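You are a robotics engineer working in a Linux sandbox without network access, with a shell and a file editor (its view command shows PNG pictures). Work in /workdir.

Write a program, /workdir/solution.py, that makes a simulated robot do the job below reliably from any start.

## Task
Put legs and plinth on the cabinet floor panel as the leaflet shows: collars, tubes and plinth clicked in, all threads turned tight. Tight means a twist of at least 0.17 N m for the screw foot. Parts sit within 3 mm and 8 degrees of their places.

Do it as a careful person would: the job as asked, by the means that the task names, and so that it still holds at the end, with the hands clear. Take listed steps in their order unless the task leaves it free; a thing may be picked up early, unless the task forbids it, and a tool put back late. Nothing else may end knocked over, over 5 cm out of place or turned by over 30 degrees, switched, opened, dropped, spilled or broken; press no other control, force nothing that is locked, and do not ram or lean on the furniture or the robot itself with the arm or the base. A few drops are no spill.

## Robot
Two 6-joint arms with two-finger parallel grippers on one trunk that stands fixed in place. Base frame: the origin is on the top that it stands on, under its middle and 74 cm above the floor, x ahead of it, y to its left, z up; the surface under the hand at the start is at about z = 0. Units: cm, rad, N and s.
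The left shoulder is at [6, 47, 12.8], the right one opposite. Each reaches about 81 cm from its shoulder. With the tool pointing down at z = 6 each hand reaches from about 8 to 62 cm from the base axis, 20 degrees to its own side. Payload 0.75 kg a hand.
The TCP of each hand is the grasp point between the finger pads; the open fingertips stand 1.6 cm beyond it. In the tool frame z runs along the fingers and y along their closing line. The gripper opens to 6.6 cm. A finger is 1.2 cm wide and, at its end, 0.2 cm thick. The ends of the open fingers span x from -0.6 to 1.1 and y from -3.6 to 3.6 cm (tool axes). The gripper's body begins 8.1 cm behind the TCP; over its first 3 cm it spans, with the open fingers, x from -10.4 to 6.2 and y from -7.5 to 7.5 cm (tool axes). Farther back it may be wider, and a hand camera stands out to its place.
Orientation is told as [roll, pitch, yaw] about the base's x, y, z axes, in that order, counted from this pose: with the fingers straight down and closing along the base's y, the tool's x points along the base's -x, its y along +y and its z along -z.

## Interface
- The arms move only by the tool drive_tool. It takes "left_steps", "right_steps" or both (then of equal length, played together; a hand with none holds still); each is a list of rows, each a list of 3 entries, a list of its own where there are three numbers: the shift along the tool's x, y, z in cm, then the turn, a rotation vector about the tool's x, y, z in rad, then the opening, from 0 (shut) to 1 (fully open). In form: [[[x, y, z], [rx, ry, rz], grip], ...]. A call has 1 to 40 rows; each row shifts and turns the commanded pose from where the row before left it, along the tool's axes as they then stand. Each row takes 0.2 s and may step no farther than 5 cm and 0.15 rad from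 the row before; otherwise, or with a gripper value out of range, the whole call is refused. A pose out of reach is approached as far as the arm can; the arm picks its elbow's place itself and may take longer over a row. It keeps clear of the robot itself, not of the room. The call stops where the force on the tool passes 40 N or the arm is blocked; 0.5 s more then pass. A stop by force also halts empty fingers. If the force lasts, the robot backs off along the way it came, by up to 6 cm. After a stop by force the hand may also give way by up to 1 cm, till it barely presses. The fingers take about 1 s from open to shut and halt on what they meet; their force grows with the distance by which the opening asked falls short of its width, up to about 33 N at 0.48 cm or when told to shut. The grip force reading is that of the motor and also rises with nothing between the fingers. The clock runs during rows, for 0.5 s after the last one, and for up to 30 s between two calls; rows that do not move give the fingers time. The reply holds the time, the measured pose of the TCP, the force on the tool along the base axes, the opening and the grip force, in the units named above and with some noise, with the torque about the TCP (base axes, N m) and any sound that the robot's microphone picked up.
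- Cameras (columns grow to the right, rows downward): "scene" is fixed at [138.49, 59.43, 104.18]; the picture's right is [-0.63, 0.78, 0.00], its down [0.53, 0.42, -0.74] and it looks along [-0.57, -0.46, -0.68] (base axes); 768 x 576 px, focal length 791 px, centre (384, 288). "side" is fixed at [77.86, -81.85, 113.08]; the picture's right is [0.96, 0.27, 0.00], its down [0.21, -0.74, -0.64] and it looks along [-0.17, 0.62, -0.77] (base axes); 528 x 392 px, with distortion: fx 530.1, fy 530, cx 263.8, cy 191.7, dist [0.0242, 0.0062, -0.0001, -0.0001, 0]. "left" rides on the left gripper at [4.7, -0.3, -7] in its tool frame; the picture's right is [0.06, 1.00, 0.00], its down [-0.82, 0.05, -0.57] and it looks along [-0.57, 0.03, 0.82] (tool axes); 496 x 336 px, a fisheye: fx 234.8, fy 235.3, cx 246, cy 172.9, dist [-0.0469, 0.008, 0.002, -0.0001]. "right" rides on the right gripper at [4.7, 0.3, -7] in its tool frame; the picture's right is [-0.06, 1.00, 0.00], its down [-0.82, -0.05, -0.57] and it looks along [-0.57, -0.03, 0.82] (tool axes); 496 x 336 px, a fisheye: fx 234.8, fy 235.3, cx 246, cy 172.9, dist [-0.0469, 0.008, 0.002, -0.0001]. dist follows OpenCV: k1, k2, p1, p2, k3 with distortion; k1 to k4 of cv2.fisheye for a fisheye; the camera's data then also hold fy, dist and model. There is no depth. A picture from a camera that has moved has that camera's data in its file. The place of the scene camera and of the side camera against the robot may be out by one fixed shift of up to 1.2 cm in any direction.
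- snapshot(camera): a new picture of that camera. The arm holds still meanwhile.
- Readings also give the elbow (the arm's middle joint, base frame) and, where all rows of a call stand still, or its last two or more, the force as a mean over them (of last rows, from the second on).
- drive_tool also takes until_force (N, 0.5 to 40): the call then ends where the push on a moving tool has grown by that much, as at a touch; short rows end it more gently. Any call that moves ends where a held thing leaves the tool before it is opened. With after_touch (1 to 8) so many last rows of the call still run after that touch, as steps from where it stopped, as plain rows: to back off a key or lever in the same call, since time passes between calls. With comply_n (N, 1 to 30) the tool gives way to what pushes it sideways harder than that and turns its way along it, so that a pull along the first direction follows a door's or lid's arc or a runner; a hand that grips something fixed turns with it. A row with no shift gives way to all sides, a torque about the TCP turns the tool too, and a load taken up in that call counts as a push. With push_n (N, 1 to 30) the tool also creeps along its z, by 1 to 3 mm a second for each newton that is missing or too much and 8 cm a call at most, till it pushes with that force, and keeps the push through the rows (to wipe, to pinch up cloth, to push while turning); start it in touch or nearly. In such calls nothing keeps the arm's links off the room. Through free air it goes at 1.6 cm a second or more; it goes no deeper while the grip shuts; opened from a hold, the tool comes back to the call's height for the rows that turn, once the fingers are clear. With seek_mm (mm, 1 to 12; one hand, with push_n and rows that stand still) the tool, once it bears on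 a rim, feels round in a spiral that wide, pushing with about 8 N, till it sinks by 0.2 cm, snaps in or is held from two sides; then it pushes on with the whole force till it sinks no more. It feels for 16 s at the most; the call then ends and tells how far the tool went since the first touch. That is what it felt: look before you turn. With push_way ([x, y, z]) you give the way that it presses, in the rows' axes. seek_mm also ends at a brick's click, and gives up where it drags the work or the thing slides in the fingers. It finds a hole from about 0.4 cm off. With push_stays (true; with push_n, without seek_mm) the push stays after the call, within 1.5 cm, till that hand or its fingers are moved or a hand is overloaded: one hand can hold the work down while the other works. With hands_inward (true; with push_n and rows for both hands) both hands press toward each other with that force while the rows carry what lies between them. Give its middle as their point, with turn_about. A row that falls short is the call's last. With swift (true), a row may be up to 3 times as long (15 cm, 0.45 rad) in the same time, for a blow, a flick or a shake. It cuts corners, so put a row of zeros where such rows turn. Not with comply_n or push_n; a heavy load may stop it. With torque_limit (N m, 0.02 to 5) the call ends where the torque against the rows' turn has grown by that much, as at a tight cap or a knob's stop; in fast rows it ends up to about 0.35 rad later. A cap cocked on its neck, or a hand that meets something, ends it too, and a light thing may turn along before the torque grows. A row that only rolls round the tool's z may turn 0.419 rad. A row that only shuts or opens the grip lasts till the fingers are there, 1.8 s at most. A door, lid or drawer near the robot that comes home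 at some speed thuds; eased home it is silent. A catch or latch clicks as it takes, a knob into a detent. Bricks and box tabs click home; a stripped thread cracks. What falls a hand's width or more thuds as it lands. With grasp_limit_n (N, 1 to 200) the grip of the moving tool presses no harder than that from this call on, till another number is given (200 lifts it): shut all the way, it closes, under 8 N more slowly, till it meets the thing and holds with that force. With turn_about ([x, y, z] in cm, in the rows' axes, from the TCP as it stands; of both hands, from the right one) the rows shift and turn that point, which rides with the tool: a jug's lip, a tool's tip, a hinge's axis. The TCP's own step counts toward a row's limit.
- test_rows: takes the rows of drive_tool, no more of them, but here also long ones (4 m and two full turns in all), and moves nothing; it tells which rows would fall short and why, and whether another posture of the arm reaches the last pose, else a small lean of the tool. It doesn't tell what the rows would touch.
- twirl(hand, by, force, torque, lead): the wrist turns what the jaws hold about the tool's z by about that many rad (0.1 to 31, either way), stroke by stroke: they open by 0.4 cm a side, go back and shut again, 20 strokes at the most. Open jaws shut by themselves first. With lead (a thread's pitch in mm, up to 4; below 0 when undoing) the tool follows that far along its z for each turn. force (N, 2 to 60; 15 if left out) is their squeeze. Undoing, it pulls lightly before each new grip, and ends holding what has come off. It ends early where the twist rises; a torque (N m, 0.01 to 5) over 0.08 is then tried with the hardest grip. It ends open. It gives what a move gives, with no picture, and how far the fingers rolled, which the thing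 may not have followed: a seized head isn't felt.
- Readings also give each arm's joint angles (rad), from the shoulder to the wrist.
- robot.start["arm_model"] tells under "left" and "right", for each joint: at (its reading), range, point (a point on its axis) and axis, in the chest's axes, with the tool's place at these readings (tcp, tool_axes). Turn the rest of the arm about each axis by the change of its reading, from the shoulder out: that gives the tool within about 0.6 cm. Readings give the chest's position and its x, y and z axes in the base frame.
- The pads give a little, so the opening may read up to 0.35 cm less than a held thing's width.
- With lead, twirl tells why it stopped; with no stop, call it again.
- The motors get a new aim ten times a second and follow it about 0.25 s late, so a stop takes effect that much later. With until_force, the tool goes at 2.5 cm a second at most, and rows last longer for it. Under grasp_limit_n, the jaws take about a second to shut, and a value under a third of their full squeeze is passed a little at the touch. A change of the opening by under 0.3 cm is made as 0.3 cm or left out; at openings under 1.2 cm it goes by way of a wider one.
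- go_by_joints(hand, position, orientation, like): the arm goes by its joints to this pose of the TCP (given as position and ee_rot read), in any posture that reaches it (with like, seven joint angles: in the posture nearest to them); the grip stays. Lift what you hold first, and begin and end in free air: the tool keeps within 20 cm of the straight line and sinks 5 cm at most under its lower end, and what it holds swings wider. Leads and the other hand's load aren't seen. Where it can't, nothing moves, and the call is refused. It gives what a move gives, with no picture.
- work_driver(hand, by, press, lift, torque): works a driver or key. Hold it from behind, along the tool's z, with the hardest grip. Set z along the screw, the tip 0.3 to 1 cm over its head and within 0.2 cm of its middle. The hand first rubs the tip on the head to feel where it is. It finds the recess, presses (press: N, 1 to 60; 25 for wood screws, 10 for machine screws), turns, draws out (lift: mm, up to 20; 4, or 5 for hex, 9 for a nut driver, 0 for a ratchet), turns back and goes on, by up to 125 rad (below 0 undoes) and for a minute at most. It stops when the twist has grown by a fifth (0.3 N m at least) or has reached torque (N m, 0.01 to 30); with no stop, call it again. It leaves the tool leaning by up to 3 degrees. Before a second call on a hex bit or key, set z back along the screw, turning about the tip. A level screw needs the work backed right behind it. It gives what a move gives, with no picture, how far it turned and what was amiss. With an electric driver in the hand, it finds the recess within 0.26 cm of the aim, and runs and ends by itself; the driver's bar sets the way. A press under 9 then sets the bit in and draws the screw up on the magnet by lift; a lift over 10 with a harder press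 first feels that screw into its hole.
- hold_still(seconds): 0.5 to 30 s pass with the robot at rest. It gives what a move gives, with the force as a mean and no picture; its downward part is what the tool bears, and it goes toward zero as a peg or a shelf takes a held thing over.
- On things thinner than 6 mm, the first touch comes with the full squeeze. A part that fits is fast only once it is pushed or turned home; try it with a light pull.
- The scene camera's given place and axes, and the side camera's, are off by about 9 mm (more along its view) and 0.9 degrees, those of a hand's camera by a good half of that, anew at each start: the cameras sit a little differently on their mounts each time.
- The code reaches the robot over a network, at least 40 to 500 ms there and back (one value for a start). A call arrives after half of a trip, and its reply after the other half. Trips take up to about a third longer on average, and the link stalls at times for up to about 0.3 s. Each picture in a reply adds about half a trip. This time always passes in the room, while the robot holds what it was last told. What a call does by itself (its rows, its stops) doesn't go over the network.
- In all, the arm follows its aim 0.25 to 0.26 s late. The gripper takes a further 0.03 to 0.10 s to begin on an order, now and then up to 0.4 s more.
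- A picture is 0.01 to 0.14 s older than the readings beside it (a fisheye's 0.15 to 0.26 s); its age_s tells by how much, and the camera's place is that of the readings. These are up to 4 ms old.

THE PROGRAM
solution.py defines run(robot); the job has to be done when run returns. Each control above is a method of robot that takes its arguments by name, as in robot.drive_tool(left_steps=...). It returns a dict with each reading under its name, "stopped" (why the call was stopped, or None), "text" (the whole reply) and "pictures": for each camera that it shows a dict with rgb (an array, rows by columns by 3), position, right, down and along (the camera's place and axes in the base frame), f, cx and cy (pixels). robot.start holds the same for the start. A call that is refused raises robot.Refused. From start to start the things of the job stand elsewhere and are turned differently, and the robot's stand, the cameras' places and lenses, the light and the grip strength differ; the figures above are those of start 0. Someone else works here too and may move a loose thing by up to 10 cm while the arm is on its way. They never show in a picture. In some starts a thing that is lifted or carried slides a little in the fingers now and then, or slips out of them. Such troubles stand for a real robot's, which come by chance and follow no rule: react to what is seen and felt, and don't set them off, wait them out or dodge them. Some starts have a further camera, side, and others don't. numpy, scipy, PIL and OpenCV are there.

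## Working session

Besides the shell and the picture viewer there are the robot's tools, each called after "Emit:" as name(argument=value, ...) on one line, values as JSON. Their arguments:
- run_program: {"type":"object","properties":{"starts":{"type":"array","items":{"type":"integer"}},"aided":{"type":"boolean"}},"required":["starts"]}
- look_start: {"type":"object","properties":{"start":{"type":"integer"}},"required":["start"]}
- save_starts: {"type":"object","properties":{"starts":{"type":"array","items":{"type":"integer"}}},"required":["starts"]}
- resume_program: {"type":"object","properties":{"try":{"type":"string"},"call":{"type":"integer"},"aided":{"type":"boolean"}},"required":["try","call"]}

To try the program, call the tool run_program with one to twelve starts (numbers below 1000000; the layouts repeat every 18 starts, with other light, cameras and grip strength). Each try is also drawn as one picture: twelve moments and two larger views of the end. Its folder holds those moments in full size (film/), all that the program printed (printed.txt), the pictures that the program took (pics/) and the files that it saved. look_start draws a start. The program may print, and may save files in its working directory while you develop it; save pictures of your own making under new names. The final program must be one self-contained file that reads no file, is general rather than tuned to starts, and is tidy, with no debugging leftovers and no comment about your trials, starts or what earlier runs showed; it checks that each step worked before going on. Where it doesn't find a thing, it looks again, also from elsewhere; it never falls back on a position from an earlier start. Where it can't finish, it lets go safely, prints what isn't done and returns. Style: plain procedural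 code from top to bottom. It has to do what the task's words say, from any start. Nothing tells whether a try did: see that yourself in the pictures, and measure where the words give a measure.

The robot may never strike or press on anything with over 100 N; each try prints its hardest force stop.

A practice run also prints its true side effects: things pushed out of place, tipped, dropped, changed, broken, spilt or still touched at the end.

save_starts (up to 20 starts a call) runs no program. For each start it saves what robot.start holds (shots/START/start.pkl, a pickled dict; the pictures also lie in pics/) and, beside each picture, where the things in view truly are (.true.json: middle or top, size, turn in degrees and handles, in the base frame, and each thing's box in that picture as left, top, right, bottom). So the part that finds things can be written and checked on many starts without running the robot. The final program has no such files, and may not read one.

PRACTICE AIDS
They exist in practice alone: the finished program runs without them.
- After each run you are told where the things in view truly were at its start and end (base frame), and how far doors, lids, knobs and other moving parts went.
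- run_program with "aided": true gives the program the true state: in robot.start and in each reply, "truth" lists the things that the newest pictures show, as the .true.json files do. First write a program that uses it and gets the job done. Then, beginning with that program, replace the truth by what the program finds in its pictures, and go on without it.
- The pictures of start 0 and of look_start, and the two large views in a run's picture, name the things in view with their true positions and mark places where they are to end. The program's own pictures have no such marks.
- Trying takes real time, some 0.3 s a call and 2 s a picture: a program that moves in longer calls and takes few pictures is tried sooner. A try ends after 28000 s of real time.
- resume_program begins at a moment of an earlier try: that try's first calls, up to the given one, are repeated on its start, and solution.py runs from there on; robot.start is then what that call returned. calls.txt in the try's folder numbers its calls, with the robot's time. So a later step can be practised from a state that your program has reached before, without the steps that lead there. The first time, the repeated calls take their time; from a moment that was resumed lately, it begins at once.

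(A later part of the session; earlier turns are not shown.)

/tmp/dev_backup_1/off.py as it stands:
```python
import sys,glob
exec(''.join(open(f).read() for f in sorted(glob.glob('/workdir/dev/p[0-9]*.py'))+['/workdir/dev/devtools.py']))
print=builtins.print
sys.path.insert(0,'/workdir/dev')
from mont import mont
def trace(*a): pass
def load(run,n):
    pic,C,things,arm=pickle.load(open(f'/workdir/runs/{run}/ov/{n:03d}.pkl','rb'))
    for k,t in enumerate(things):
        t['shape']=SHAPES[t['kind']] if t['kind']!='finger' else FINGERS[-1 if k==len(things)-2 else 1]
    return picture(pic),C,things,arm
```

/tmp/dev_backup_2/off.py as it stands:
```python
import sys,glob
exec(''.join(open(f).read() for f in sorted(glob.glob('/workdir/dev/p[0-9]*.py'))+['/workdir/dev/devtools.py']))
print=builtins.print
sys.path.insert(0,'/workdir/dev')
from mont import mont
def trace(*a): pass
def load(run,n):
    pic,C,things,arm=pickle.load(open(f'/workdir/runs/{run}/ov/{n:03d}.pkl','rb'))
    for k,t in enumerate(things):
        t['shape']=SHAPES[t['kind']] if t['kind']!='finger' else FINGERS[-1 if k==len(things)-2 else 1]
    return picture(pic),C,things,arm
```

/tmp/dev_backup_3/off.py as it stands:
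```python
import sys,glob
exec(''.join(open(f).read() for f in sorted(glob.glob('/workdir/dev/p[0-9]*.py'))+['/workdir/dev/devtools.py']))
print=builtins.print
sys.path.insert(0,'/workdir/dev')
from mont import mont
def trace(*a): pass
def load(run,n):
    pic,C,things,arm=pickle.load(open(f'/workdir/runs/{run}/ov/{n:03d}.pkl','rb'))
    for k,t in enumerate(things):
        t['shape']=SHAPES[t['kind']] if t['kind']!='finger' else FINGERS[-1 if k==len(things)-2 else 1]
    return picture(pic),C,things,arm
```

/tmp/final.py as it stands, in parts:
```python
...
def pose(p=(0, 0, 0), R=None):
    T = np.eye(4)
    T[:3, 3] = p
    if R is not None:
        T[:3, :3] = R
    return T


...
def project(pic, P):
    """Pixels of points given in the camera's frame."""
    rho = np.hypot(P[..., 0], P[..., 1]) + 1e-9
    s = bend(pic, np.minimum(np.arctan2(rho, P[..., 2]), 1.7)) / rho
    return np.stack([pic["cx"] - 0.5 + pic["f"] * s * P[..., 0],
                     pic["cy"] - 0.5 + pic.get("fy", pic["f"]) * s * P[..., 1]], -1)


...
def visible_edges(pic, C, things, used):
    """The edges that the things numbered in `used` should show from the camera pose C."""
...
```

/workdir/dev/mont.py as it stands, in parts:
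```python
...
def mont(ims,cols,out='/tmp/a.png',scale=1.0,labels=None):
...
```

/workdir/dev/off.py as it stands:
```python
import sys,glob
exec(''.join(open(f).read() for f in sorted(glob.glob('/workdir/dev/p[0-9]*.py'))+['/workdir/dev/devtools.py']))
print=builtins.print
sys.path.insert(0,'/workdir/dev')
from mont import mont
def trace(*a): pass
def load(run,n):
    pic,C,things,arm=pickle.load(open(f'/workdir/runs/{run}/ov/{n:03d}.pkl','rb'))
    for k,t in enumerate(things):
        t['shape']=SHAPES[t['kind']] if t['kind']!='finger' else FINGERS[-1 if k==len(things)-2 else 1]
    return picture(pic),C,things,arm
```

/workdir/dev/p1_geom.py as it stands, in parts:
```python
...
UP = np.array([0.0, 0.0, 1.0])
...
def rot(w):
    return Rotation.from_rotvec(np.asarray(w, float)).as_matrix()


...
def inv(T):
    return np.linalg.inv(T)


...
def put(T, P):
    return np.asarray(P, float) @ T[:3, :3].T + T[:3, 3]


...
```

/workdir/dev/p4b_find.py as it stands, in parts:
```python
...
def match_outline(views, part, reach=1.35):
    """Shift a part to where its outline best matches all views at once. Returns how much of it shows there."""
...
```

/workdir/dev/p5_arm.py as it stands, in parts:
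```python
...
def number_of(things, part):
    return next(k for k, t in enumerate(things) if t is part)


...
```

Emit:
run_program(starts=[2,4,14,3,6,8,17,1,2023], aided=true)

```text
start 2: the program ran to its end; ended at 1133 s after 636 calls; force stops 0; side effects: leg tube1 on the floor; picture: runs/032_start2/film.png
truly, at the start (base frame, cm): plinth clip middle [63.5, 31.7, 1.7], turned 90.0 degrees; plinth clip middle [63.5, 40.7, 1.7], turned 90.0 degrees; leg collar middle [66.7, -20.5, 2.6], turned 90.0 degrees; leg tube middle [66.7, -29.5, 5.0], turned 90.0 degrees; screw foot middle [52.5, 31.7, 3.0], turned 90.0 degrees; leg collar middle [58.9, -29.5, 2.6], turned 90.0 degrees; leg tube middle [58.9, -20.5, 5.0], turned 90.0 degrees; screw foot middle [43.8, 31.7, 3.0], turned 90.0 degrees; leg collar middle [51.1, -20.5, 2.6], turned 90.0 degrees; leg tube middle [51.1, -29.5, 5.0], turned 90.0 degrees; screw foot middle [52.5, 40.7, 3.0], turned 90.0 degrees; leg collar middle [43.3, -29.5, 2.6], turned 90.0 degrees; leg tube middle [43.3, -20.5, 5.0], turned 90.0 degrees; screw foot middle [43.8, 40.7, 3.0], turned 90.0 degrees; plinth middle [42.9, 5.5, 5.5], turned 90.0 degrees; leg leaflet middle [17.2, 2.1, 13.3], turned 88.0 degrees
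truly, at the end (base frame, cm): plinth clip middle [63.6, 31.7, 1.7], turned 90.0 degrees; plinth clip middle [63.6, 40.7, 1.7], turned 90.0 degrees; leg collar middle [55.6, 18.9, 3.4], turned 155.0 degrees; leg tube middle [65.1, 18.8, 7.2], turned 175.0 degrees; screw foot middle [52.5, 31.7, 3.0], turned 90.0 degrees; leg collar middle [64.9, -8.2, 3.4], turned 128.0 degrees; leg tube middle [82.1, -21.0, -72.3], turned 68.0 degrees; screw foot middle [43.8, 31.7, 3.0], turned 90.0 degrees; leg collar middle [55.4, -8.1, 3.4], turned 98.0 degrees; leg tube middle [55.6, 18.9, 7.2], turned 141.0 degrees; screw foot middle [52.5, 40.7, 3.0], turned 90.0 degrees; leg collar middle [65.1, 18.8, 3.4], turned 126.0 degrees; leg tube middle [64.9, -8.2, 7.2], turned 115.0 degrees; screw foot middle [43.8, 40.7, 3.0], turned 90.0 degrees; plinth middle [42.9, 5.5, 5.5], turned 90.0 degrees; grey kit board middle [55.0, 5.5, 1.6], turned 90.0 degrees

start 4: the program ran to its end; ended at 2379 s after 1106 calls; force stops 0; side effects: none; picture: runs/032_start4/film.png
truly, at the start (base frame, cm): plinth clip middle [63.5, 31.7, 1.7], turned 90.0 degrees; plinth clip middle [63.5, 40.7, 1.7], turned 90.0 degrees; leg collar middle [66.7, -20.5, 2.6], turned 90.0 degrees; leg tube middle [66.7, -29.5, 5.0], turned 90.0 degrees; screw foot middle [52.5, 31.7, 3.0], turned 90.0 degrees; leg collar middle [58.9, -29.5, 2.6], turned 90.0 degrees; leg tube middle [58.9, -20.5, 5.0], turned 90.0 degrees; screw foot middle [43.8, 31.7, 3.0], turned 90.0 degrees; leg collar middle [51.1, -20.5, 2.6], turned 90.0 degrees; leg tube middle [51.1, -29.5, 5.0], turned 90.0 degrees; screw foot middle [52.5, 40.7, 3.0], turned 90.0 degrees; leg collar middle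 [43.3, -29.5, 2.6], turned 90.0 degrees; leg tube middle [43.3, -20.5, 5.0], turned 90.0 degrees; screw foot middle [43.8, 40.7, 3.0], turned 90.0 degrees; plinth middle [42.9, 5.5, 5.5], turned 90.0 degrees; leg leaflet middle [18.5, 4.0, 13.3], turned 98.0 degrees
truly, at the end (base frame, cm): plinth clip middle [53.8, -8.1, 5.9], turned 88.0 degrees; plinth clip middle [54.9, 18.9, 5.9], turned 90.0 degrees; leg collar middle [55.8, 18.9, 3.4], turned 171.0 degrees; leg tube middle [65.3, 18.5, 7.2], turned 164.0 degrees; screw foot middle [55.8, 18.9, 10.6], turned 33.0 degrees; leg collar middle [64.2, -8.5, 3.4], turned 127.0 degrees; leg tube middle [64.2, -8.5, 7.2], turned 83.0 degrees; screw foot middle [65.3, 18.5, 10.6], turned 125.0 degrees; leg collar middle [54.7, -8.1, 3.4], turned 96.0 degrees; leg tube middle [54.7, -8.1, 7.2], turned 104.0 degrees; screw foot middle [54.7, -8.1, 10.6], turned 25.0 degrees; leg collar middle [65.3, 18.5, 3.4], turned 129.0 degrees; leg tube middle [55.8, 18.9, 7.2], turned 158.0 degrees; screw foot middle [64.2, -8.5, 10.6], turned 85.0 degrees; plinth middle [43.0, 5.4, 5.5], turned 90.0 degrees; grey kit board middle [55.1, 5.5, 1.6], turned 90.0 degrees

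start 14: the program ran to its end; ended at 3041 s after 1414 calls; force stops 13, the hardest at 40 N; side effects: none; picture: runs/032_start14/film.png
truly, at the start (base frame, cm): plinth clip middle [63.5, 31.7, 1.7], turned 90.0 degrees; plinth clip middle [63.5, 40.7, 1.7], turned 90.0 degrees; leg collar middle [66.7, -20.5, 2.6], turned 90.0 degrees; leg tube middle [66.7, -29.5, 5.0], turned 90.0 degrees; screw foot middle [52.5, 31.7, 3.0], turned 90.0 degrees; leg collar middle [58.9, -29.5, 2.6], turned 90.0 degrees; leg tube middle [58.9, -20.5, 5.0], turned 90.0 degrees; screw foot middle [43.8, 31.7, 3.0], turned 90.0 degrees; leg collar middle [51.1, -20.5, 2.6], turned 90.0 degrees; leg tube middle [51.1, -29.5, 5.0], turned 90.0 degrees; screw foot middle [52.5, 40.7, 3.0], turned 90.0 degrees; leg collar middle [43.3, -29.5, 2.6], turned 90.0 degrees; leg tube middle [43.3, -20.5, 5.0], turned 90.0 degrees; screw foot middle [43.8, 40.7, 3.0], turned 90.0 degrees; plinth middle [42.9, 5.5, 5.5], turned 90.0 degrees; leg leaflet middle [20.9, 8.6, 13.3], turned 88.0 degrees
truly, at the end (base frame, cm): plinth clip middle [54.5, -8.2, 5.9], turned 91.0 degrees; plinth clip middle [54.5, 18.8, 5.9], turned 91.0 degrees; leg collar middle [55.4, 18.8, 3.4], turned 150.0 degrees; leg tube middle [64.9, 18.8, 7.2], turned 168.0 degrees; screw foot middle [55.4, 18.8, 10.6], turned -2.0 degrees; leg collar middle [64.9, -8.2, 3.4], turned 128.0 degrees; leg tube middle [64.9, -8.2, 7.2], turned 90.0 degrees; screw foot middle [64.9, 18.8, 10.6], turned 126.0 degrees; leg collar middle [55.4, -8.2, 3.4], turned 97.0 degrees; leg tube middle [55.4, -8.2, 7.2], turned 97.0 degrees; screw foot middle [55.4, -8.2, 10.6], turned 37.0 degrees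; leg collar middle [64.9, 18.8, 3.4], turned 113.0 degrees; leg tube middle [55.4, 18.8, 7.2], turned 157.0 degrees; screw foot middle [64.9, -8.2, 10.6], turned 82.0 degrees; plinth middle [43.0, 5.4, 5.5], turned 90.0 degrees; leg leaflet middle [20.9, 8.6, 13.3], turned 88.0 degrees

start 3: the program ran to its end; ended at 2330 s after 1032 calls; force stops 0; side effects: none; picture: runs/032_start3/film.png
truly, at the start (base frame, cm): plinth clip middle [63.5, 31.7, 1.7], turned 90.0 degrees; plinth clip middle [63.5, 40.7, 1.7], turned 90.0 degrees; leg collar middle [66.7, -20.5, 2.6], turned 90.0 degrees; leg tube middle [66.7, -29.5, 5.0], turned 90.0 degrees; screw foot middle [52.5, 31.7, 3.0], turned 90.0 degrees; leg collar middle [58.9, -29.5, 2.6], turned 90.0 degrees; leg tube middle [58.9, -20.5, 5.0], turned 90.0 degrees; screw foot middle [43.8, 31.7, 3.0], turned 90.0 degrees; leg collar middle [51.1, -20.5, 2.6], turned 90.0 degrees; leg tube middle [51.1, -29.5, 5.0], turned 90.0 degrees; screw foot middle [52.5, 40.7, 3.0], turned 90.0 degrees; leg collar middle [43.3, -29.5, 2.6], turned 90.0 degrees; leg tube middle [43.3, -20.5, 5.0], turned 90.0 degrees; screw foot middle [43.8, 40.7, 3.0], turned 90.0 degrees; plinth middle [42.9, 5.5, 5.5], turned 90.0 degrees; leg leaflet middle [20.8, 3.4, 13.3], turned 79.0 degrees
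truly, at the end (base frame, cm): plinth clip middle [53.9, -8.2, 5.9], turned 90.0 degrees; plinth clip middle [54.3, 18.7, 5.9], turned 90.0 degrees; leg collar middle [55.2, 18.8, 3.4], turned 158.0 degrees; leg tube middle [64.7, 18.7, 7.2], turned 166.0 degrees; screw foot middle [55.2, 18.8, 10.6], turned 44.0 degrees; leg collar middle [64.3, -8.3, 3.4], turned 126.0 degrees; leg tube middle [64.3, -8.3, 7.2], turned 73.0 degrees; screw foot middle [64.7, 18.7, 10.6], turned 87.0 degrees; leg collar middle [54.8, -8.2, 3.4], turned 96.0 degrees; leg tube middle [54.8, -8.2, 7.2], turned 103.0 degrees; screw foot middle [64.3, -8.3, 10.6], turned 46.0 degrees; leg collar middle [64.7, 18.7, 3.4], turned 120.0 degrees; leg tube middle [55.2, 18.8, 7.2], turned 118.0 degrees; screw foot middle [54.8, -8.2, 10.6], turned 84.0 degrees; plinth middle [43.0, 5.5, 5.5], turned 90.0 degrees; grey kit board middle [55.1, 5.5, 1.6], turned 90.0 degrees

start 6: the program ran to its end; ended at 2608 s after 1194 calls; force stops 4, the hardest at 40 N; side effects: none; picture: runs/032_start6/film.png
truly, at the start (base frame, cm): plinth clip middle [63.5, 31.7, 1.7], turned 90.0 degrees; plinth clip middle [63.5, 40.7, 1.7], turned 90.0 degrees; leg collar middle [66.7, -20.5, 2.6], turned 90.0 degrees; leg tube middle [66.7, -29.5, 5.0], turned 90.0 degrees; screw foot middle [52.5, 31.7, 3.0], turned 90.0 degrees; leg collar middle [58.9, -29.5, 2.6], turned 90.0 degrees; leg tube middle [58.9, -20.5, 5.0], turned 90.0 degrees; screw foot middle [43.8, 31.7, 3.0], turned 90.0 degrees; leg collar middle [51.1, -20.5, 2.6], turned 90.0 degrees; leg tube middle [51.1, -29.5, 5.0], turned 90.0 degrees; screw foot middle [52.5, 40.7, 3.0], turned 90.0 degrees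; leg collar middle [43.3, -29.5, 2.6], turned 90.0 degrees; leg tube middle [43.3, -20.5, 5.0], turned 90.0 degrees; screw foot middle [43.8, 40.7, 3.0], turned 90.0 degrees; plinth middle [42.9, 5.5, 5.5], turned 90.0 degrees; leg leaflet middle [17.9, 5.1, 13.3], turned 88.0 degrees
truly, at the end (base frame, cm): plinth clip middle [53.5, -8.3, 5.9], turned 87.0 degrees; plinth clip middle [54.2, 18.6, 5.9], turned 88.0 degrees; leg collar middle [55.2, 18.6, 3.4], turned 163.0 degrees; leg tube middle [64.7, 18.3, 7.2], turned 167.0 degrees; screw foot middle [55.2, 18.6, 10.6], turned 15.0 degrees; leg collar middle [63.9, -8.7, 3.4], turned 134.0 degrees; leg tube middle [63.9, -8.7, 7.2], turned 115.0 degrees; screw foot middle [64.7, 18.3, 10.6], turned 73.0 degrees; leg collar middle [54.4, -8.4, 3.4], turned 96.0 degrees; leg tube middle [54.4, -8.4, 7.2], turned 103.0 degrees; screw foot middle [54.4, -8.4, 10.6], turned 105.0 degrees; leg collar middle [64.7, 18.3, 3.4], turned 118.0 degrees; leg tube middle [55.2, 18.6, 7.2], turned 115.0 degrees; screw foot middle [63.9, -8.7, 10.6], turned 83.0 degrees; plinth middle [43.0, 5.7, 5.5], turned 90.0 degrees; grey kit board middle [55.1, 5.4, 1.6], turned 90.0 degrees

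start 8: the program ran to its end; ended at 2670 s after 1112 calls; force stops 0; side effects: none; picture: runs/032_start8/film.png
truly, at the start (base frame, cm): plinth clip middle [63.5, 31.7, 1.7], turned 90.0 degrees; plinth clip middle [63.5, 40.7, 1.7], turned 90.0 degrees; leg collar middle [66.7, -20.5, 2.6], turned 90.0 degrees; leg tube middle [66.7, -29.5, 5.0], turned 90.0 degrees; screw foot middle [52.5, 31.7, 3.0], turned 90.0 degrees; leg collar middle [58.9, -29.5, 2.6], turned 90.0 degrees; leg tube middle [58.9, -20.5, 5.0], turned 90.0 degrees; screw foot middle [43.8, 31.7, 3.0], turned 90.0 degrees; leg collar middle [51.1, -20.5, 2.6], turned 90.0 degrees; leg tube middle [51.1, -29.5, 5.0], turned 90.0 degrees; screw foot middle [52.5, 40.7, 3.0], turned 90.0 degrees; leg collar middle [43.3, -29.5, 2.6], turned 90.0 degrees; leg tube middle [43.3, -20.5, 5.0], turned 90.0 degrees; screw foot middle [43.8, 40.7, 3.0], turned 90.0 degrees; plinth middle [42.9, 5.5, 5.5], turned 90.0 degrees; leg leaflet middle [21.0, 6.8, 13.3], turned 97.0 degrees
truly, at the end (base frame, cm): plinth clip middle [54.2, 19.0, 5.9], turned 91.0 degrees; plinth clip middle [53.7, -8.0, 5.9], turned 88.0 degrees; leg collar middle [55.2, 18.9, 3.4], turned 165.0 degrees; leg tube middle [64.7, 18.7, 7.2], turned 166.0 degrees; screw foot middle [55.2, 18.9, 10.6], turned 4.0 degrees; leg collar middle [64.1, -8.2, 3.4], turned 128.0 degrees; leg tube middle [64.1, -8.2, 7.2], turned 108.0 degrees; screw foot middle [64.7, 18.7, 10.6], turned 78.0 degrees; leg collar middle [54.6, -8.0, 3.4], turned 97.0 degrees; leg tube middle [54.6, -8.0, 7.2], turned 103.0 degrees; screw foot middle [54.6, -8.0, 10.6], turned -36.0 degrees; leg collar middle [64.7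, 18.7, 3.4], turned 128.0 degrees; leg tube middle [55.2, 18.9, 7.2], turned 156.0 degrees; screw foot middle [64.1, -8.2, 10.6], turned 115.0 degrees; plinth middle [43.0, 5.7, 5.5], turned 90.0 degrees; leg leaflet middle [21.0, 6.8, 13.3], turned 97.0 degrees

start 17: the program ran to its end; ended at 946 s after 516 calls; force stops 0; side effects: none; picture: runs/032_start17/film.png
truly, at the start (base frame, cm): plinth clip middle [63.5, 31.7, 1.7], turned 90.0 degrees; plinth clip middle [63.5, 40.7, 1.7], turned 90.0 degrees; leg collar middle [66.7, -20.5, 2.6], turned 90.0 degrees; leg tube middle [66.7, -29.5, 5.0], turned 90.0 degrees; screw foot middle [52.5, 31.7, 3.0], turned 90.0 degrees; leg collar middle [58.9, -29.5, 2.6], turned 90.0 degrees; leg tube middle [58.9, -20.5, 5.0], turned 90.0 degrees; screw foot middle [43.8, 31.7, 3.0], turned 90.0 degrees; leg collar middle [51.1, -20.5, 2.6], turned 90.0 degrees; leg tube middle [51.1, -29.5, 5.0], turned 90.0 degrees; screw foot middle [52.5, 40.7, 3.0], turned 90.0 degrees; leg collar middle [43.3, -29.5, 2.6], turned 90.0 degrees; leg tube middle [43.3, -20.5, 5.0], turned 90.0 degrees; screw foot middle [43.8, 40.7, 3.0], turned 90.0 degrees; plinth middle [42.9, 5.5, 5.5], turned 90.0 degrees; leg leaflet middle [19.8, 4.0, 13.3], turned 96.0 degrees
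truly, at the end (base frame, cm): plinth clip middle [63.5, 31.7, 1.7], turned 90.0 degrees; plinth clip middle [63.5, 40.7, 1.7], turned 90.0 degrees; leg collar middle [55.4, 19.0, 3.4], turned 147.0 degrees; leg tube middle [64.9, 19.0, 7.2], turned 166.0 degrees; screw foot middle [52.5, 31.7, 3.0], turned 90.0 degrees; leg collar middle [65.0, -8.0, 3.4], turned 130.0 degrees; leg tube middle [65.0, -8.0, 7.2], turned 130.0 degrees; screw foot middle [43.8, 31.7, 3.0], turned 90.0 degrees; leg collar middle [55.5, -8.0, 3.4], turned 97.0 degrees; leg tube middle [54.9, -39.3, 4.1], turned 75.0 degrees; screw foot middle [52.5, 40.7, 3.0], turned 90.0 degrees; leg collar middle [64.9, 19.0, 3.4], turned 127.0 degrees; leg tube middle [55.4, 19.0, 7.2], turned 126.0 degrees; screw foot middle [43.8, 40.7, 3.0], turned 90.0 degrees; plinth middle [42.9, 5.5, 5.5], turned 90.0 degrees; grey kit board middle [55.0, 5.5, 1.6], turned 90.0 degrees

start 1: the program ran to its end; ended at 2343 s after 997 calls; force stops 0; side effects: none; picture: runs/032_start1/film.png
truly, at the start (base frame, cm): plinth clip middle [63.5, 31.7, 1.7], turned 90.0 degrees; plinth clip middle [63.5, 40.7, 1.7], turned 90.0 degrees; leg collar middle [66.7, -20.5, 2.6], turned 90.0 degrees; leg tube middle [66.7, -29.5, 5.0], turned 90.0 degrees; screw foot middle [52.5, 31.7, 3.0], turned 90.0 degrees; leg collar middle [58.9, -29.5, 2.6], turned 90.0 degrees; leg tube middle [58.9, -20.5, 5.0], turned 90.0 degrees; screw foot middle [43.8, 31.7, 3.0], turned 90.0 degrees; leg collar middle [51.1, -20.5, 2.6], turned 90.0 degrees; leg tube middle [51.1, -29.5, 5.0], turned 90.0 degrees; screw foot middle [52.5, 40.7, 3.0], turned 90.0 degrees; leg collar middle [43.3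, -29.5, 2.6], turned 90.0 degrees; leg tube middle [43.3, -20.5, 5.0], turned 90.0 degrees; screw foot middle [43.8, 40.7, 3.0], turned 90.0 degrees; plinth middle [42.9, 5.5, 5.5], turned 90.0 degrees; leg leaflet middle [22.1, 3.2, 13.3], turned 86.0 degrees
truly, at the end (base frame, cm): plinth clip middle [54.4, -8.0, 5.9], turned 87.0 degrees; plinth clip middle [55.0, 18.4, 5.9], turned 134.0 degrees; leg collar middle [55.7, 19.0, 3.4], turned 155.0 degrees; leg tube middle [65.2, 18.9, 7.2], turned 146.0 degrees; screw foot middle [55.7, 19.0, 10.6], turned 4.0 degrees; leg collar middle [64.8, -8.1, 3.4], turned 128.0 degrees; leg tube middle [64.8, -8.1, 7.2], turned 106.0 degrees; screw foot middle [65.2, 18.9, 10.6], turned 125.0 degrees; leg collar middle [55.3, -8.0, 3.4], turned 96.0 degrees; leg tube middle [55.3, -8.0, 7.2], turned 97.0 degrees; screw foot middle [55.3, -8.0, 10.6], turned 107.0 degrees; leg collar middle [65.2, 18.9, 3.4], turned 121.0 degrees; leg tube middle [55.7, 19.0, 7.2], turned 107.0 degrees; screw foot middle [64.8, -8.1, 10.6], turned 79.0 degrees; plinth middle [50.9, 5.6, 7.3], turned 90.0 degrees; grey kit board middle [55.1, 5.5, 1.6], turned 90.0 degrees

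start 2023: the program ran to its end; ended at 2589 s after 1305 calls; force stops 11, the hardest at 44 N; side effects: none; picture: runs/032_start2023/film.png
truly, at the start (base frame, cm): plinth clip middle [63.5, 31.7, 1.7], turned 90.0 degrees; plinth clip middle [63.5, 40.7, 1.7], turned 90.0 degrees; leg collar middle [66.7, -20.5, 2.6], turned 90.0 degrees; leg tube middle [66.7, -29.5, 5.0], turned 90.0 degrees; screw foot middle [52.5, 31.7, 3.0], turned 90.0 degrees; leg collar middle [58.9, -29.5, 2.6], turned 90.0 degrees; leg tube middle [58.9, -20.5, 5.0], turned 90.0 degrees; screw foot middle [43.8, 31.7, 3.0], turned 90.0 degrees; leg collar middle [51.1, -20.5, 2.6], turned 90.0 degrees; leg tube middle [51.1, -29.5, 5.0], turned 90.0 degrees; screw foot middle [52.5, 40.7, 3.0], turned 90.0 degrees; leg collar middle [43.3, -29.5, 2.6], turned 90.0 degrees; leg tube middle [43.3, -20.5, 5.0], turned 90.0 degrees; screw foot middle [43.8, 40.7, 3.0], turned 90.0 degrees; plinth middle [42.9, 5.5, 5.5], turned 90.0 degrees; leg leaflet middle [20.1, 9.1, 13.3], turned 94.0 degrees
truly, at the end (base frame, cm): plinth clip middle [53.6, -8.2, 5.9], turned 88.0 degrees; plinth clip middle [54.5, 18.8, 5.9], turned 90.0 degrees; leg collar middle [55.4, 18.8, 3.4], turned 140.0 degrees; leg tube middle [64.9, 18.5, 7.2], turned 164.0 degrees; screw foot middle [55.4, 18.8, 10.6], turned 15.0 degrees; leg collar middle [64.1, -8.5, 3.4], turned 126.0 degrees; leg tube middle [64.1, -8.5, 7.2], turned 89.0 degrees; screw foot middle [64.9, 18.5, 10.6], turned 88.0 degrees; leg collar middle [54.6, -8.2, 3.4], turned 96.0 degrees; leg tube middle [54.6, -8.2, 7.2], turned 103.0 degrees; screw foot middle [54.6, -8.2, 10.6], turned 102.0 degrees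; leg collar middle [64.9, 18.5, 3.4], turned 118.0 degrees; leg tube middle [55.4, 18.8, 7.2], turned 156.0 degrees; screw foot middle [64.1, -8.5, 10.6], turned 73.0 degrees; plinth middle [43.0, 5.3, 5.5], turned 90.0 degrees; leg leaflet middle [20.1, 9.1, 13.3], turned 94.0 degrees
```

```bash
cd /workdir; for s in 2 4 14 2023 3 6 8 17 1; do echo "== $s"; grep -n "^MODE\|^FAULT\|^Setback\|^Not done\|^Legs\|Traceback\|again?.*\(0\.[1-9]\|0\.0[3-9]\) \[" runs/032_start$s/log.txt | cut -c1-110; done
```

```text
== 2
1:MODE 0
66:FAULT drop collar 0.8
67:Setback: a collar has slipped out of the left hand.
348:FAULT panel shifted
350:Setback: the right hand's picture does not match the kit.
459:Setback: a part is not to be found.
490:Setback: a part is not to be found.
521:Setback: a part is not to be found.
552:Setback: a part is not to be found.
583:Setback: a part is not to be found.
586:Not done: tube 1, clip 1, clip 3, foot 2, foot 1, foot 4, foot 3, plinth.
== 4
1:MODE 0
65:FAULT drop collar 0.8
66:Setback: a collar has slipped out of the left hand.
351:FAULT panel shifted
353:Setback: the right hand's picture does not match the kit.
381:Setback: the right hand's picture does not match the kit.
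1120:FAULT plinth shifted
1131:Setback: a plinth has slipped out of the left hand.
1145:Setback: a plinth is not where it was seen.
1159:Setback: a plinth is not where it was seen.
1173:Setback: a plinth is not where it was seen.
1187:Setback: a plinth is not where it was seen.
1190:Not done: plinth.
== 14
1:MODE 0
71:FAULT drop collar 0.8
72:Setback: a collar has slipped out of the left hand.
398:FAULT panel shifted
400:Setback: the right hand's picture does not match the kit.
1172:FAULT plinth shifted
1355:Setback: a plinth does not go into its seat.
1386:Setback: a plinth has slipped out of the left hand.
1400:Setback: a plinth is not where it was seen.
1414:Setback: a plinth is not where it was seen.
1428:Setback: a plinth is not where it was seen.
1431:Not done: plinth.
== 2023
1:MODE 0
73:FAULT drop collar 0.8
74:Setback: a collar has slipped out of the left hand.
357:FAULT panel shifted
359:Setback: the right hand's picture does not match the kit.
1097:FAULT plinth shifted
1282:Setback: a plinth does not go into its seat.
1290:Setback: something lies where a plinth was to stand.
1292:  again? plinth 0.05 [1.5 2.4 0. ]
1305:Setback: a plinth is not where it was seen.
1319:Setback: a plinth is not where it was seen.
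1333:Setback: a plinth is not where it was seen.
1347:Setback: a plinth is not where it was seen.
1350:Not done: plinth.
== 3
1:MODE 1
413:FAULT drop clip 1.5
414:Setback: a clip has slipped out of the left hand.
532:FAULT drop foot 0.5
533:Setback: a foot has slipped out of the right hand.
1031:FAULT drop plinth 0.8
1032:Setback: a plinth has slipped out of the left hand.
1046:Setback: a plinth is not where it was seen.
1060:Setback: a plinth is not where it was seen.
1074:Setback: a plinth is not where it was seen.
1088:Setback: a plinth is not where it was seen.
1091:Not done: plinth.
== 6
1:MODE 1
461:FAULT drop clip 1.5
462:Setback: a clip has slipped out of the left hand.
582:FAULT drop foot 0.5
583:Setback: a foot has slipped out of the right hand.
1164:FAULT drop plinth 0.8
1165:Setback: a plinth has slipped out of the left hand.
1179:Setback: a plinth is not where it was seen.
1193:Setback: a plinth is not where it was seen.
1207:Setback: a plinth is not where it was seen.
1221:Setback: a plinth is not where it was seen.
1224:Not done: plinth.
== 8
1:MODE 1
441:FAULT drop clip 1.5
442:Setback: a clip has slipped out of the left hand.
567:FAULT drop foot 0.5
568:Setback: a foot has slipped out of the right hand.
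1113:FAULT drop plinth 0.8
1114:Setback: a plinth has slipped out of the left hand.
1128:Setback: a plinth is not where it was seen.
1142:Setback: a plinth is not where it was seen.
1156:Setback: a plinth is not where it was seen.
1170:Setback: a plinth is not where it was seen.
1173:Not done: plinth.
== 17
1:MODE 2
313:FAULT drop tube 5
314:Setback: a tube has slipped out of the right hand.
465:Setback: no hand can take a tube to its place.
483:Setback: no hand can take a tube to its place.
501:Setback: no hand can take a tube to its place.
519:Setback: no hand can take a tube to its place.
537:Setback: no hand can take a tube to its place.
540:Not done: tube 1, clip 1, clip 3, foot 2, foot 1, foot 4, foot 3, plinth.
== 1
1:MODE 2
308:FAULT drop tube 5
309:Setback: a tube has slipped out of the right hand.
1117:Legs and plinth are fitted.
```

```bash
cd /workdir; grep -n "clip off\|clip is\|CARRY.*clip\|The clip" runs/032_start1/log.txt | cut -c1-200; sed -n '1075,1117p' runs/032_start1/log.txt | cut -c1-220
```

```text
434:CARRY t=689.8 left clip [64.47 31.26  0.9 ] -> [55.41  4.07  2.7 ] {'cost': 6.22, 'tilt': 0.6, 'from': 5.76, 'to': 5.76}
452:CARRY t=726.9 right clip [55.33  4.07  2.7 ] -> [55.12 -8.51  5.05] {'cost': 2.73, 'tilt': 0.7, 'from': 0.52, 'to': 0.52}
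473:  clip off -0.4836849803195792 [0.1  0.01 0.03 0.   0.   0.01]
476:  clip is [ 0.05 -0.01  0.08 -0.   -0.    0.01]
477:The clip 1 is on its tube.
479:CARRY t=772.4 left clip [64.54 40.32  0.9 ] -> [55.49 18.47  5.07] {'cost': 0.05, 'tilt': 0.3, 'from': 6.02, 'to': 6.02}
499:  clip off -0.4220361207303536 [ 0.08 -0.02  0.1  -0.01 -0.04  0.01]
502:  clip is [ 0.   -0.02  0.02 -0.   -0.    0.  ]
503:The clip 3 is on its tube.
    trim [-0.03 -0.02 -0.27] [-0.   0.2  0.1]
    trim [ 0.05 -0.03  0.18] [-0.2  0.   0.3]
  stroke 14 5.07 [0.07, -0.34, 0.54] [-0.1  -0.02  0.09]
  tight 14 0.34470338154553526
  look #253 t=2280.6 seen [175. 137.] change [ 0.   -0.    0.01] [-0. -0.  0.] gain 1.49
  height -0.0 panel [-0.16 -0.11] -0.2
    trim [-0.04 -0.11 -0.32] [-0.2  0.2 -0.1]
    trim [0.12 0.11 0.16] [0.4 0.1 0.1]
  stroke 14 5.07 [0.05, -0.32, 0.58] [-0.1  -0.07  0.12]
  tight 14 0.4106341276965163
  look #254 t=2296.3 seen [509. 459.] change [ 0.23  0.16 -0.18] [-0.1  0.2  0.1] gain 1.52
  refit #255 t=2296.3 seen [19. 14.] change [-0.    0.    0.23] [ 0. -0.  0.] gain 1.51
  measured 0.232 [18.8  14.02]
The foot 3 is down and tight, at a twist of 0.34 N m or more.
CHECKPOINT before_plinth0 t 2298.9
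CARRY t=2296.3 left plinth [44.1   5.04  3.59] -> [52.09  5.12  5.4 ] {'cost': 1.31, 'tilt': 0.5, 'from': 4.71, 'to': 4.71}
  look #256 t=2304.0 seen [355. 294.] change [ 0.05 -0.02 -0.01] [-0.   0.2 -0.1] gain 0.96
  shows plinth [97.07 86.99]
  look #257 t=2306.4 seen [297. 220.] change [0.02 0.01 0.01] [ 0.   0.1 -0. ] gain 0.99
  shows plinth [83.31 56.65]
    trim [ 0.03  0.03 -0.07] [-0.3  0.2  0.3]
  look #258 t=2308.7 seen [224. 144.] change [ 0.04  0.02 -0.03] [0.  0.1 0. ] gain 1.03
  shows plinth [56.24 18.86]
    trim [ 0.2   0.12 -0.11] [ 0.4 -0.2  0.1]
  took plinth 1.15 [56.24 18.86] [2.86 2.2  5.26]
  look #259 t=2315.2 seen [155. 126.] change [-0.   -0.02  0.02] [-0.   0.1  0. ] gain 1.24
  refit #260 t=2315.2 seen [37. 13.] change [-0.01 -0.07 -0.11] [-0.9  0.   0.1] gain 1.24
  look #261 t=2315.2 seen [440. 402.] change [0.29 0.22 0.34] [-0.2  0.1  0.1] gain 1.48
  refit #262 t=2315.2 seen [50. 26.] change [0.   0.02 0.03] [-0.4 -0.  -0. ] gain 1.47
CHECKPOINT plinth0_0 t 2318.5
    trim [-0.15 -0.34 -0.  ] [-0.6 -0.4 -0.1]
    trim [ 0.02 -0.05  0.  ] [-0.1 -0.7 -0.1]
  landed plinth [-0.18 -0.03 -1.03  0.    0.03 -0.  ]
  lowered [ 0.05 -0.04  0.    0.    0.    0.01]
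  press [ 0.06 -0.02 -0.01] [-14.94  10.93   2.26]
  press [ 0.05 -0.   -0.03] [ 7.37 -5.19 18.51]
  press [ 0.04 -0.01 -0.02] [-5.83  4.36 10.5 ]
  press [ 0.04  0.01 -0.03] [-1.48  0.28 17.7 ]
  drive t 2331.6 [50.02  5.16 11.35] F [20.0, -14.8, 30.0] w 1.15  ['heard: snap']
  pressed 1 [ 0.06  0.05 -0.13] [10.09, -8.33, 24.88]
The plinth has clicked in.
   TRUTH clip [54.4, -8.0, 5.9] y87; clip [55.0, 18.4, 5.9] y134; collar [55.7, 19.0, 3.4] y155; tube [65.2, 18.9, 7.2] y146; foot [55.7, 19.0, 10.6] y4; collar [64.8, -8.1, 3.4] y128; tube [64.8, -8.1, 7.2] y106; foot [
Legs and plinth are fitted.
```

View /workdir/runs/032_start1/film.png

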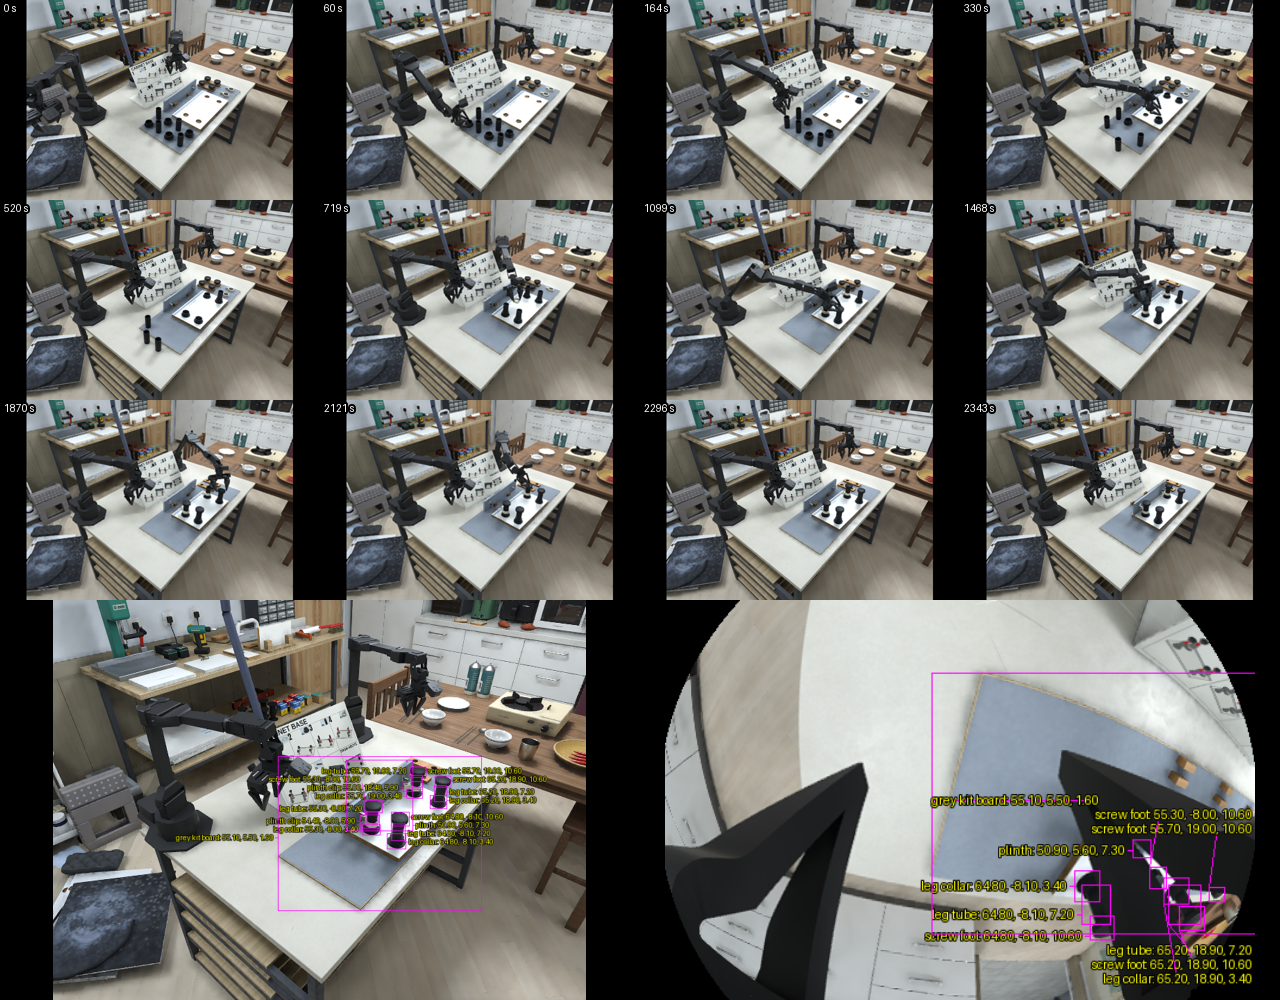

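```bash
cd /workdir/dev; cat > t28.py <<'E'
from off import *
import re
run=sys.argv[1]
looks=[(int(m[1]),m[2]) for l in open(f'/workdir/runs/{run}/log.txt') for m in [re.match(r'  look #(\d+) t=(\S+)',l)] if m]
out=[]
for n,t in looks:
    pic,C,things,arm=load(run,n)
    cl=[x for x in things if x['kind']=='clip' and x.get('hole')==int(sys.argv[2])]
    if not cl: continue
    c=cl[0]; rest=[x for x in things if x is not c]
    ys=np.arange(-90,91,5); sc=[]
    e=visible_edges(pic,C,things,[number_of(things,c)])
    if len(e['uv'])<12: continue
    for y in ys:
        d=dict(c,T=c['T']@pose(R=rot(UP*np.radians(y))))
        sc.append(match_outline([(pic,C,rest)],d,0))
    out.append(f"{n}{'s' if arm is None else arm['hand'][0]}:{ys[np.argmax(sc)]}({max(sc):.2f}/{sc[18]:.2f})")
print(' '.join(out))
E
python3 t28.py 032_start1 2; grep -n "^CARRY\|^The\|strokes" ../runs/032_start1/log.txt | tail -22 | cut -c1-170
```

```text
114l:0(0.61/0.61) 116l:-35(0.35/0.35) 117l:-20(0.39/0.36) 118l:-10(0.66/0.65) 121r:0(0.54/0.54) 122r:5(0.70/0.69) 123r:-15(0.72/0.71) 124r:5(0.57/0.57) 126r:-90(0.52/0.51) 127r:0(0.61/0.61) 128r:0(0.60/0.60) 129r:0(0.60/0.60) 130r:0(0.59/0.59) 131r:0(0.60/0.60) 132r:0(0.60/0.60) 133r:0(0.60/0.60) 134r:0(0.61/0.61) 135r:5(0.61/0.61) 136r:5(0.61/0.61) 137r:5(0.61/0.61) 138r:0(0.60/0.60) 139r:5(0.59/0.59) 140r:5(0.60/0.59) 141r:5(0.60/0.59) 142r:5(0.58/0.58) 143r:5(0.60/0.59) 144r:5(0.61/0.60) 145r:-5(0.59/0.58) 146r:5(0.58/0.58) 147r:20(0.55/0.43) 148r:35(0.55/0.43) 149r:20(0.56/0.44) 150r:30(0.55/0.44) 151r:20(0.57/0.44) 152r:20(0.55/0.42) 153r:20(0.53/0.41) 154r:30(0.54/0.41) 155r:20(0.54/0.43) 156r:20(0.55/0.43) 157r:20(0.55/0.43) 158r:60(0.59/0.45) 159r:55(0.53/0.44) 160r:60(0.55/0.45) 161r:30(0.55/0.44) 162r:60(0.54/0.44) 163r:60(0.56/0.43) 164s:45(0.41/0.32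) 166l:45(0.47/0.28) 167l:40(0.07/0.02) 171r:45(0.62/0.33) 172r:45(0.69/0.21) 173r:40(0.66/0.46) 174r:45(0.58/0.26) 176r:45(0.60/0.18) 177r:45(0.60/0.18) 178r:45(0.61/0.29) 189r:45(0.61/0.32) 190r:45(0.59/0.33) 191r:45(0.60/0.29) 192r:45(0.61/0.35) 193s:45(0.46/0.32) 195l:45(0.45/0.31) 196l:50(0.48/0.36) 197l:50(0.74/0.61) 221s:45(0.45/0.34) 223l:45(0.68/0.28) 224l:50(0.46/0.13) 226l:-35(0.57/0.45) 229l:75(0.56/0.51) 230l:75(0.54/0.51) 231l:75(0.55/0.52) 232l:75(0.54/0.51) 233l:75(0.54/0.51) 234l:70(0.53/0.49) 235l:70(0.54/0.48) 236l:65(0.49/0.46) 237l:75(0.51/0.44) 238l:65(0.50/0.46) 239l:45(0.66/0.52) 240l:45(0.62/0.48) 241l:45(0.63/0.49) 242l:45(0.62/0.48) 243s:45(0.47/0.34) 245l:-75(0.38/0.38) 246l:70(0.49/0.44) 247l:70(0.53/0.46) 248l:70(0.51/0.45) 249l:70(0.51/0.45) 250l:45(0.66/0.50) 251l:45(0.62/0.49) 252l:45(0.62/0.46) 253l:45(0.63/0.51) 254s:45(0.48/0.34) 261s:45(0.49/0.36)
434:CARRY t=689.8 left clip [64.47 31.26  0.9 ] -> [55.41  4.07  2.7 ] {'cost': 6.22, 'tilt': 0.6, 'from': 5.76, 'to': 5.76}
452:CARRY t=726.9 right clip [55.33  4.07  2.7 ] -> [55.12 -8.51  5.05] {'cost': 2.73, 'tilt': 0.7, 'from': 0.52, 'to': 0.52}
477:The clip 1 is on its tube.
479:CARRY t=772.4 left clip [64.54 40.32  0.9 ] -> [55.49 18.47  5.07] {'cost': 0.05, 'tilt': 0.3, 'from': 6.02, 'to': 6.02}
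503:The clip 3 is on its tube.
505:CARRY t=810.2 left foot [43.82 40.28  0.9 ] -> [57.35  5.36  2.71] {'cost': 3.29, 'tilt': 0.6, 'from': 5.63, 'to': 5.5}
526:CARRY t=847.0 right foot [57.27  5.5   2.71] -> [64.69 -8.6   8.6 ] {'cost': 1.26, 'tilt': 1.0, 'from': 0.65, 'to': 1.05}
547:  strokes right 1.0 [1.17 0.52]
704:The foot 2 is down and tight, at a twist of 0.26 N m or more.
706:CARRY t=1248.3 left foot [52.48 40.22  0.9 ] -> [57.31  5.34  2.71] {'cost': 3.09, 'tilt': 0.6, 'from': 5.76, 'to': 5.5}
725:CARRY t=1284.6 right foot [57.27  5.54  2.71] -> [55.11 -8.62  8.59] {'cost': 1.1, 'tilt': 1.0, 'from': 0.79, 'to': 1.05}
761:  strokes right 0.9 [ 1.7  -0.39]
824:The foot 1 is down and tight, at a twist of 0.42 N m or more.
826:CARRY t=1598.7 left foot [43.8  31.22  0.9 ] -> [65.13 18.26  8.63] {'cost': 0.47, 'tilt': 0.7, 'from': 5.24, 'to': 5.89}
847:  strokes left 0.8 [ 0.24 -1.07]
944:The foot 4 is down and tight, at a twist of 0.27 N m or more.
946:CARRY t=1902.8 left foot [52.53 31.3   0.9 ] -> [55.95 18.45  8.62] {'cost': 0.01, 'tilt': 0.3, 'from': 6.02, 'to': 5.76}
967:  strokes left 0.8 [ 0.51 -1.58]
1042:  strokes left 0.8 [ 0.52 -1.57]
1088:The foot 3 is down and tight, at a twist of 0.34 N m or more.
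1090:CARRY t=2296.3 left plinth [44.1   5.04  3.59] -> [52.09  5.12  5.4 ] {'cost': 1.31, 'tilt': 0.5, 'from': 4.71, 'to': 4.71}
1115:The plinth has clicked in.
```

```bash
cd /workdir/dev; grep -n "look #14[5-8]" -A4 ../runs/032_start1/log.txt | cut -c1-150; python3 - <<'E'
exec(open('off.py').read())
ims=[]
for n in (146,147,164,172):
    pic,C,things,arm=load('032_start1',n)
    c=[x for x in things if x['kind']=='clip' and x.get('hole')==2][0]
    u=project(pic,put(inv(C),c['T'][:3,3])).astype(int)
    im=cv2.copyMakeBorder(pic['rgb'][...,::-1],60,60,60,60,cv2.BORDER_CONSTANT)[u[1]:u[1]+120,u[0]:u[0]+120]
    ims.append(im)
mont(ims,4,scale=3.5,labels=[146,147,164,172])
E
```

```text
621:  look #145 t=1065.2 seen [220. 207.] change [0.   0.   0.01] [0. 0. 0.] gain 0.97
622-  height 0.366 panel [-0.39 -0.21] -0.5
623-    trim [-0.05  0.08 -0.03] [ 0.2  0.4 -0.2]
624-  stroke 6 5.14 [0.22, -0.13, 0.12] [-0.17 -0.1  -0.18]
625:  look #146 t=1074.7 seen [219. 208.] change [-0.   -0.    0.01] [0. 0. 0.] gain 1.01
626-  height 0.336 panel [-0.37 -0.2 ] -0.4
627-    trim [ 0.01  0.08 -0.05] [ 0.2  0.5 -0.1]
628-  stroke 6 5.11 [0.33, -0.28, 0.15] [-0.1  -0.08 -0.25]
629:  look #147 t=1084.2 seen [220. 191.] change [ 0.01  0.   -0.02] [-0. -0. -0.] gain 1.01
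630-  height 0.306 panel [-0.48 -0.14] -0.1
631-    trim [-0.    0.11 -0.1 ] [0.2 0.5 0.1]
632-  stroke 6 5.03 [0.21, -0.04, 0.05] [-0.11  0.03 -0.11]
633:  look #148 t=1093.9 seen [216. 193.] change [-0.01  0.    0.  ] [-0.  0.  0.] gain 1.01
634-  height 0.277 panel [-0.32 -0.19] -0.4
635-    trim [ 0.07 -0.04 -0.12] [ 0.2  0.5 -0.3]
636-  stroke 6 5.11 [0.34, -0.2, 0.11] [-0.12 -0.11 -0.21]
637-  look #149 t=1103.6 seen [219. 197.] change [-0. -0.  0.] [-0.  0.  0.] gain 1.00
```

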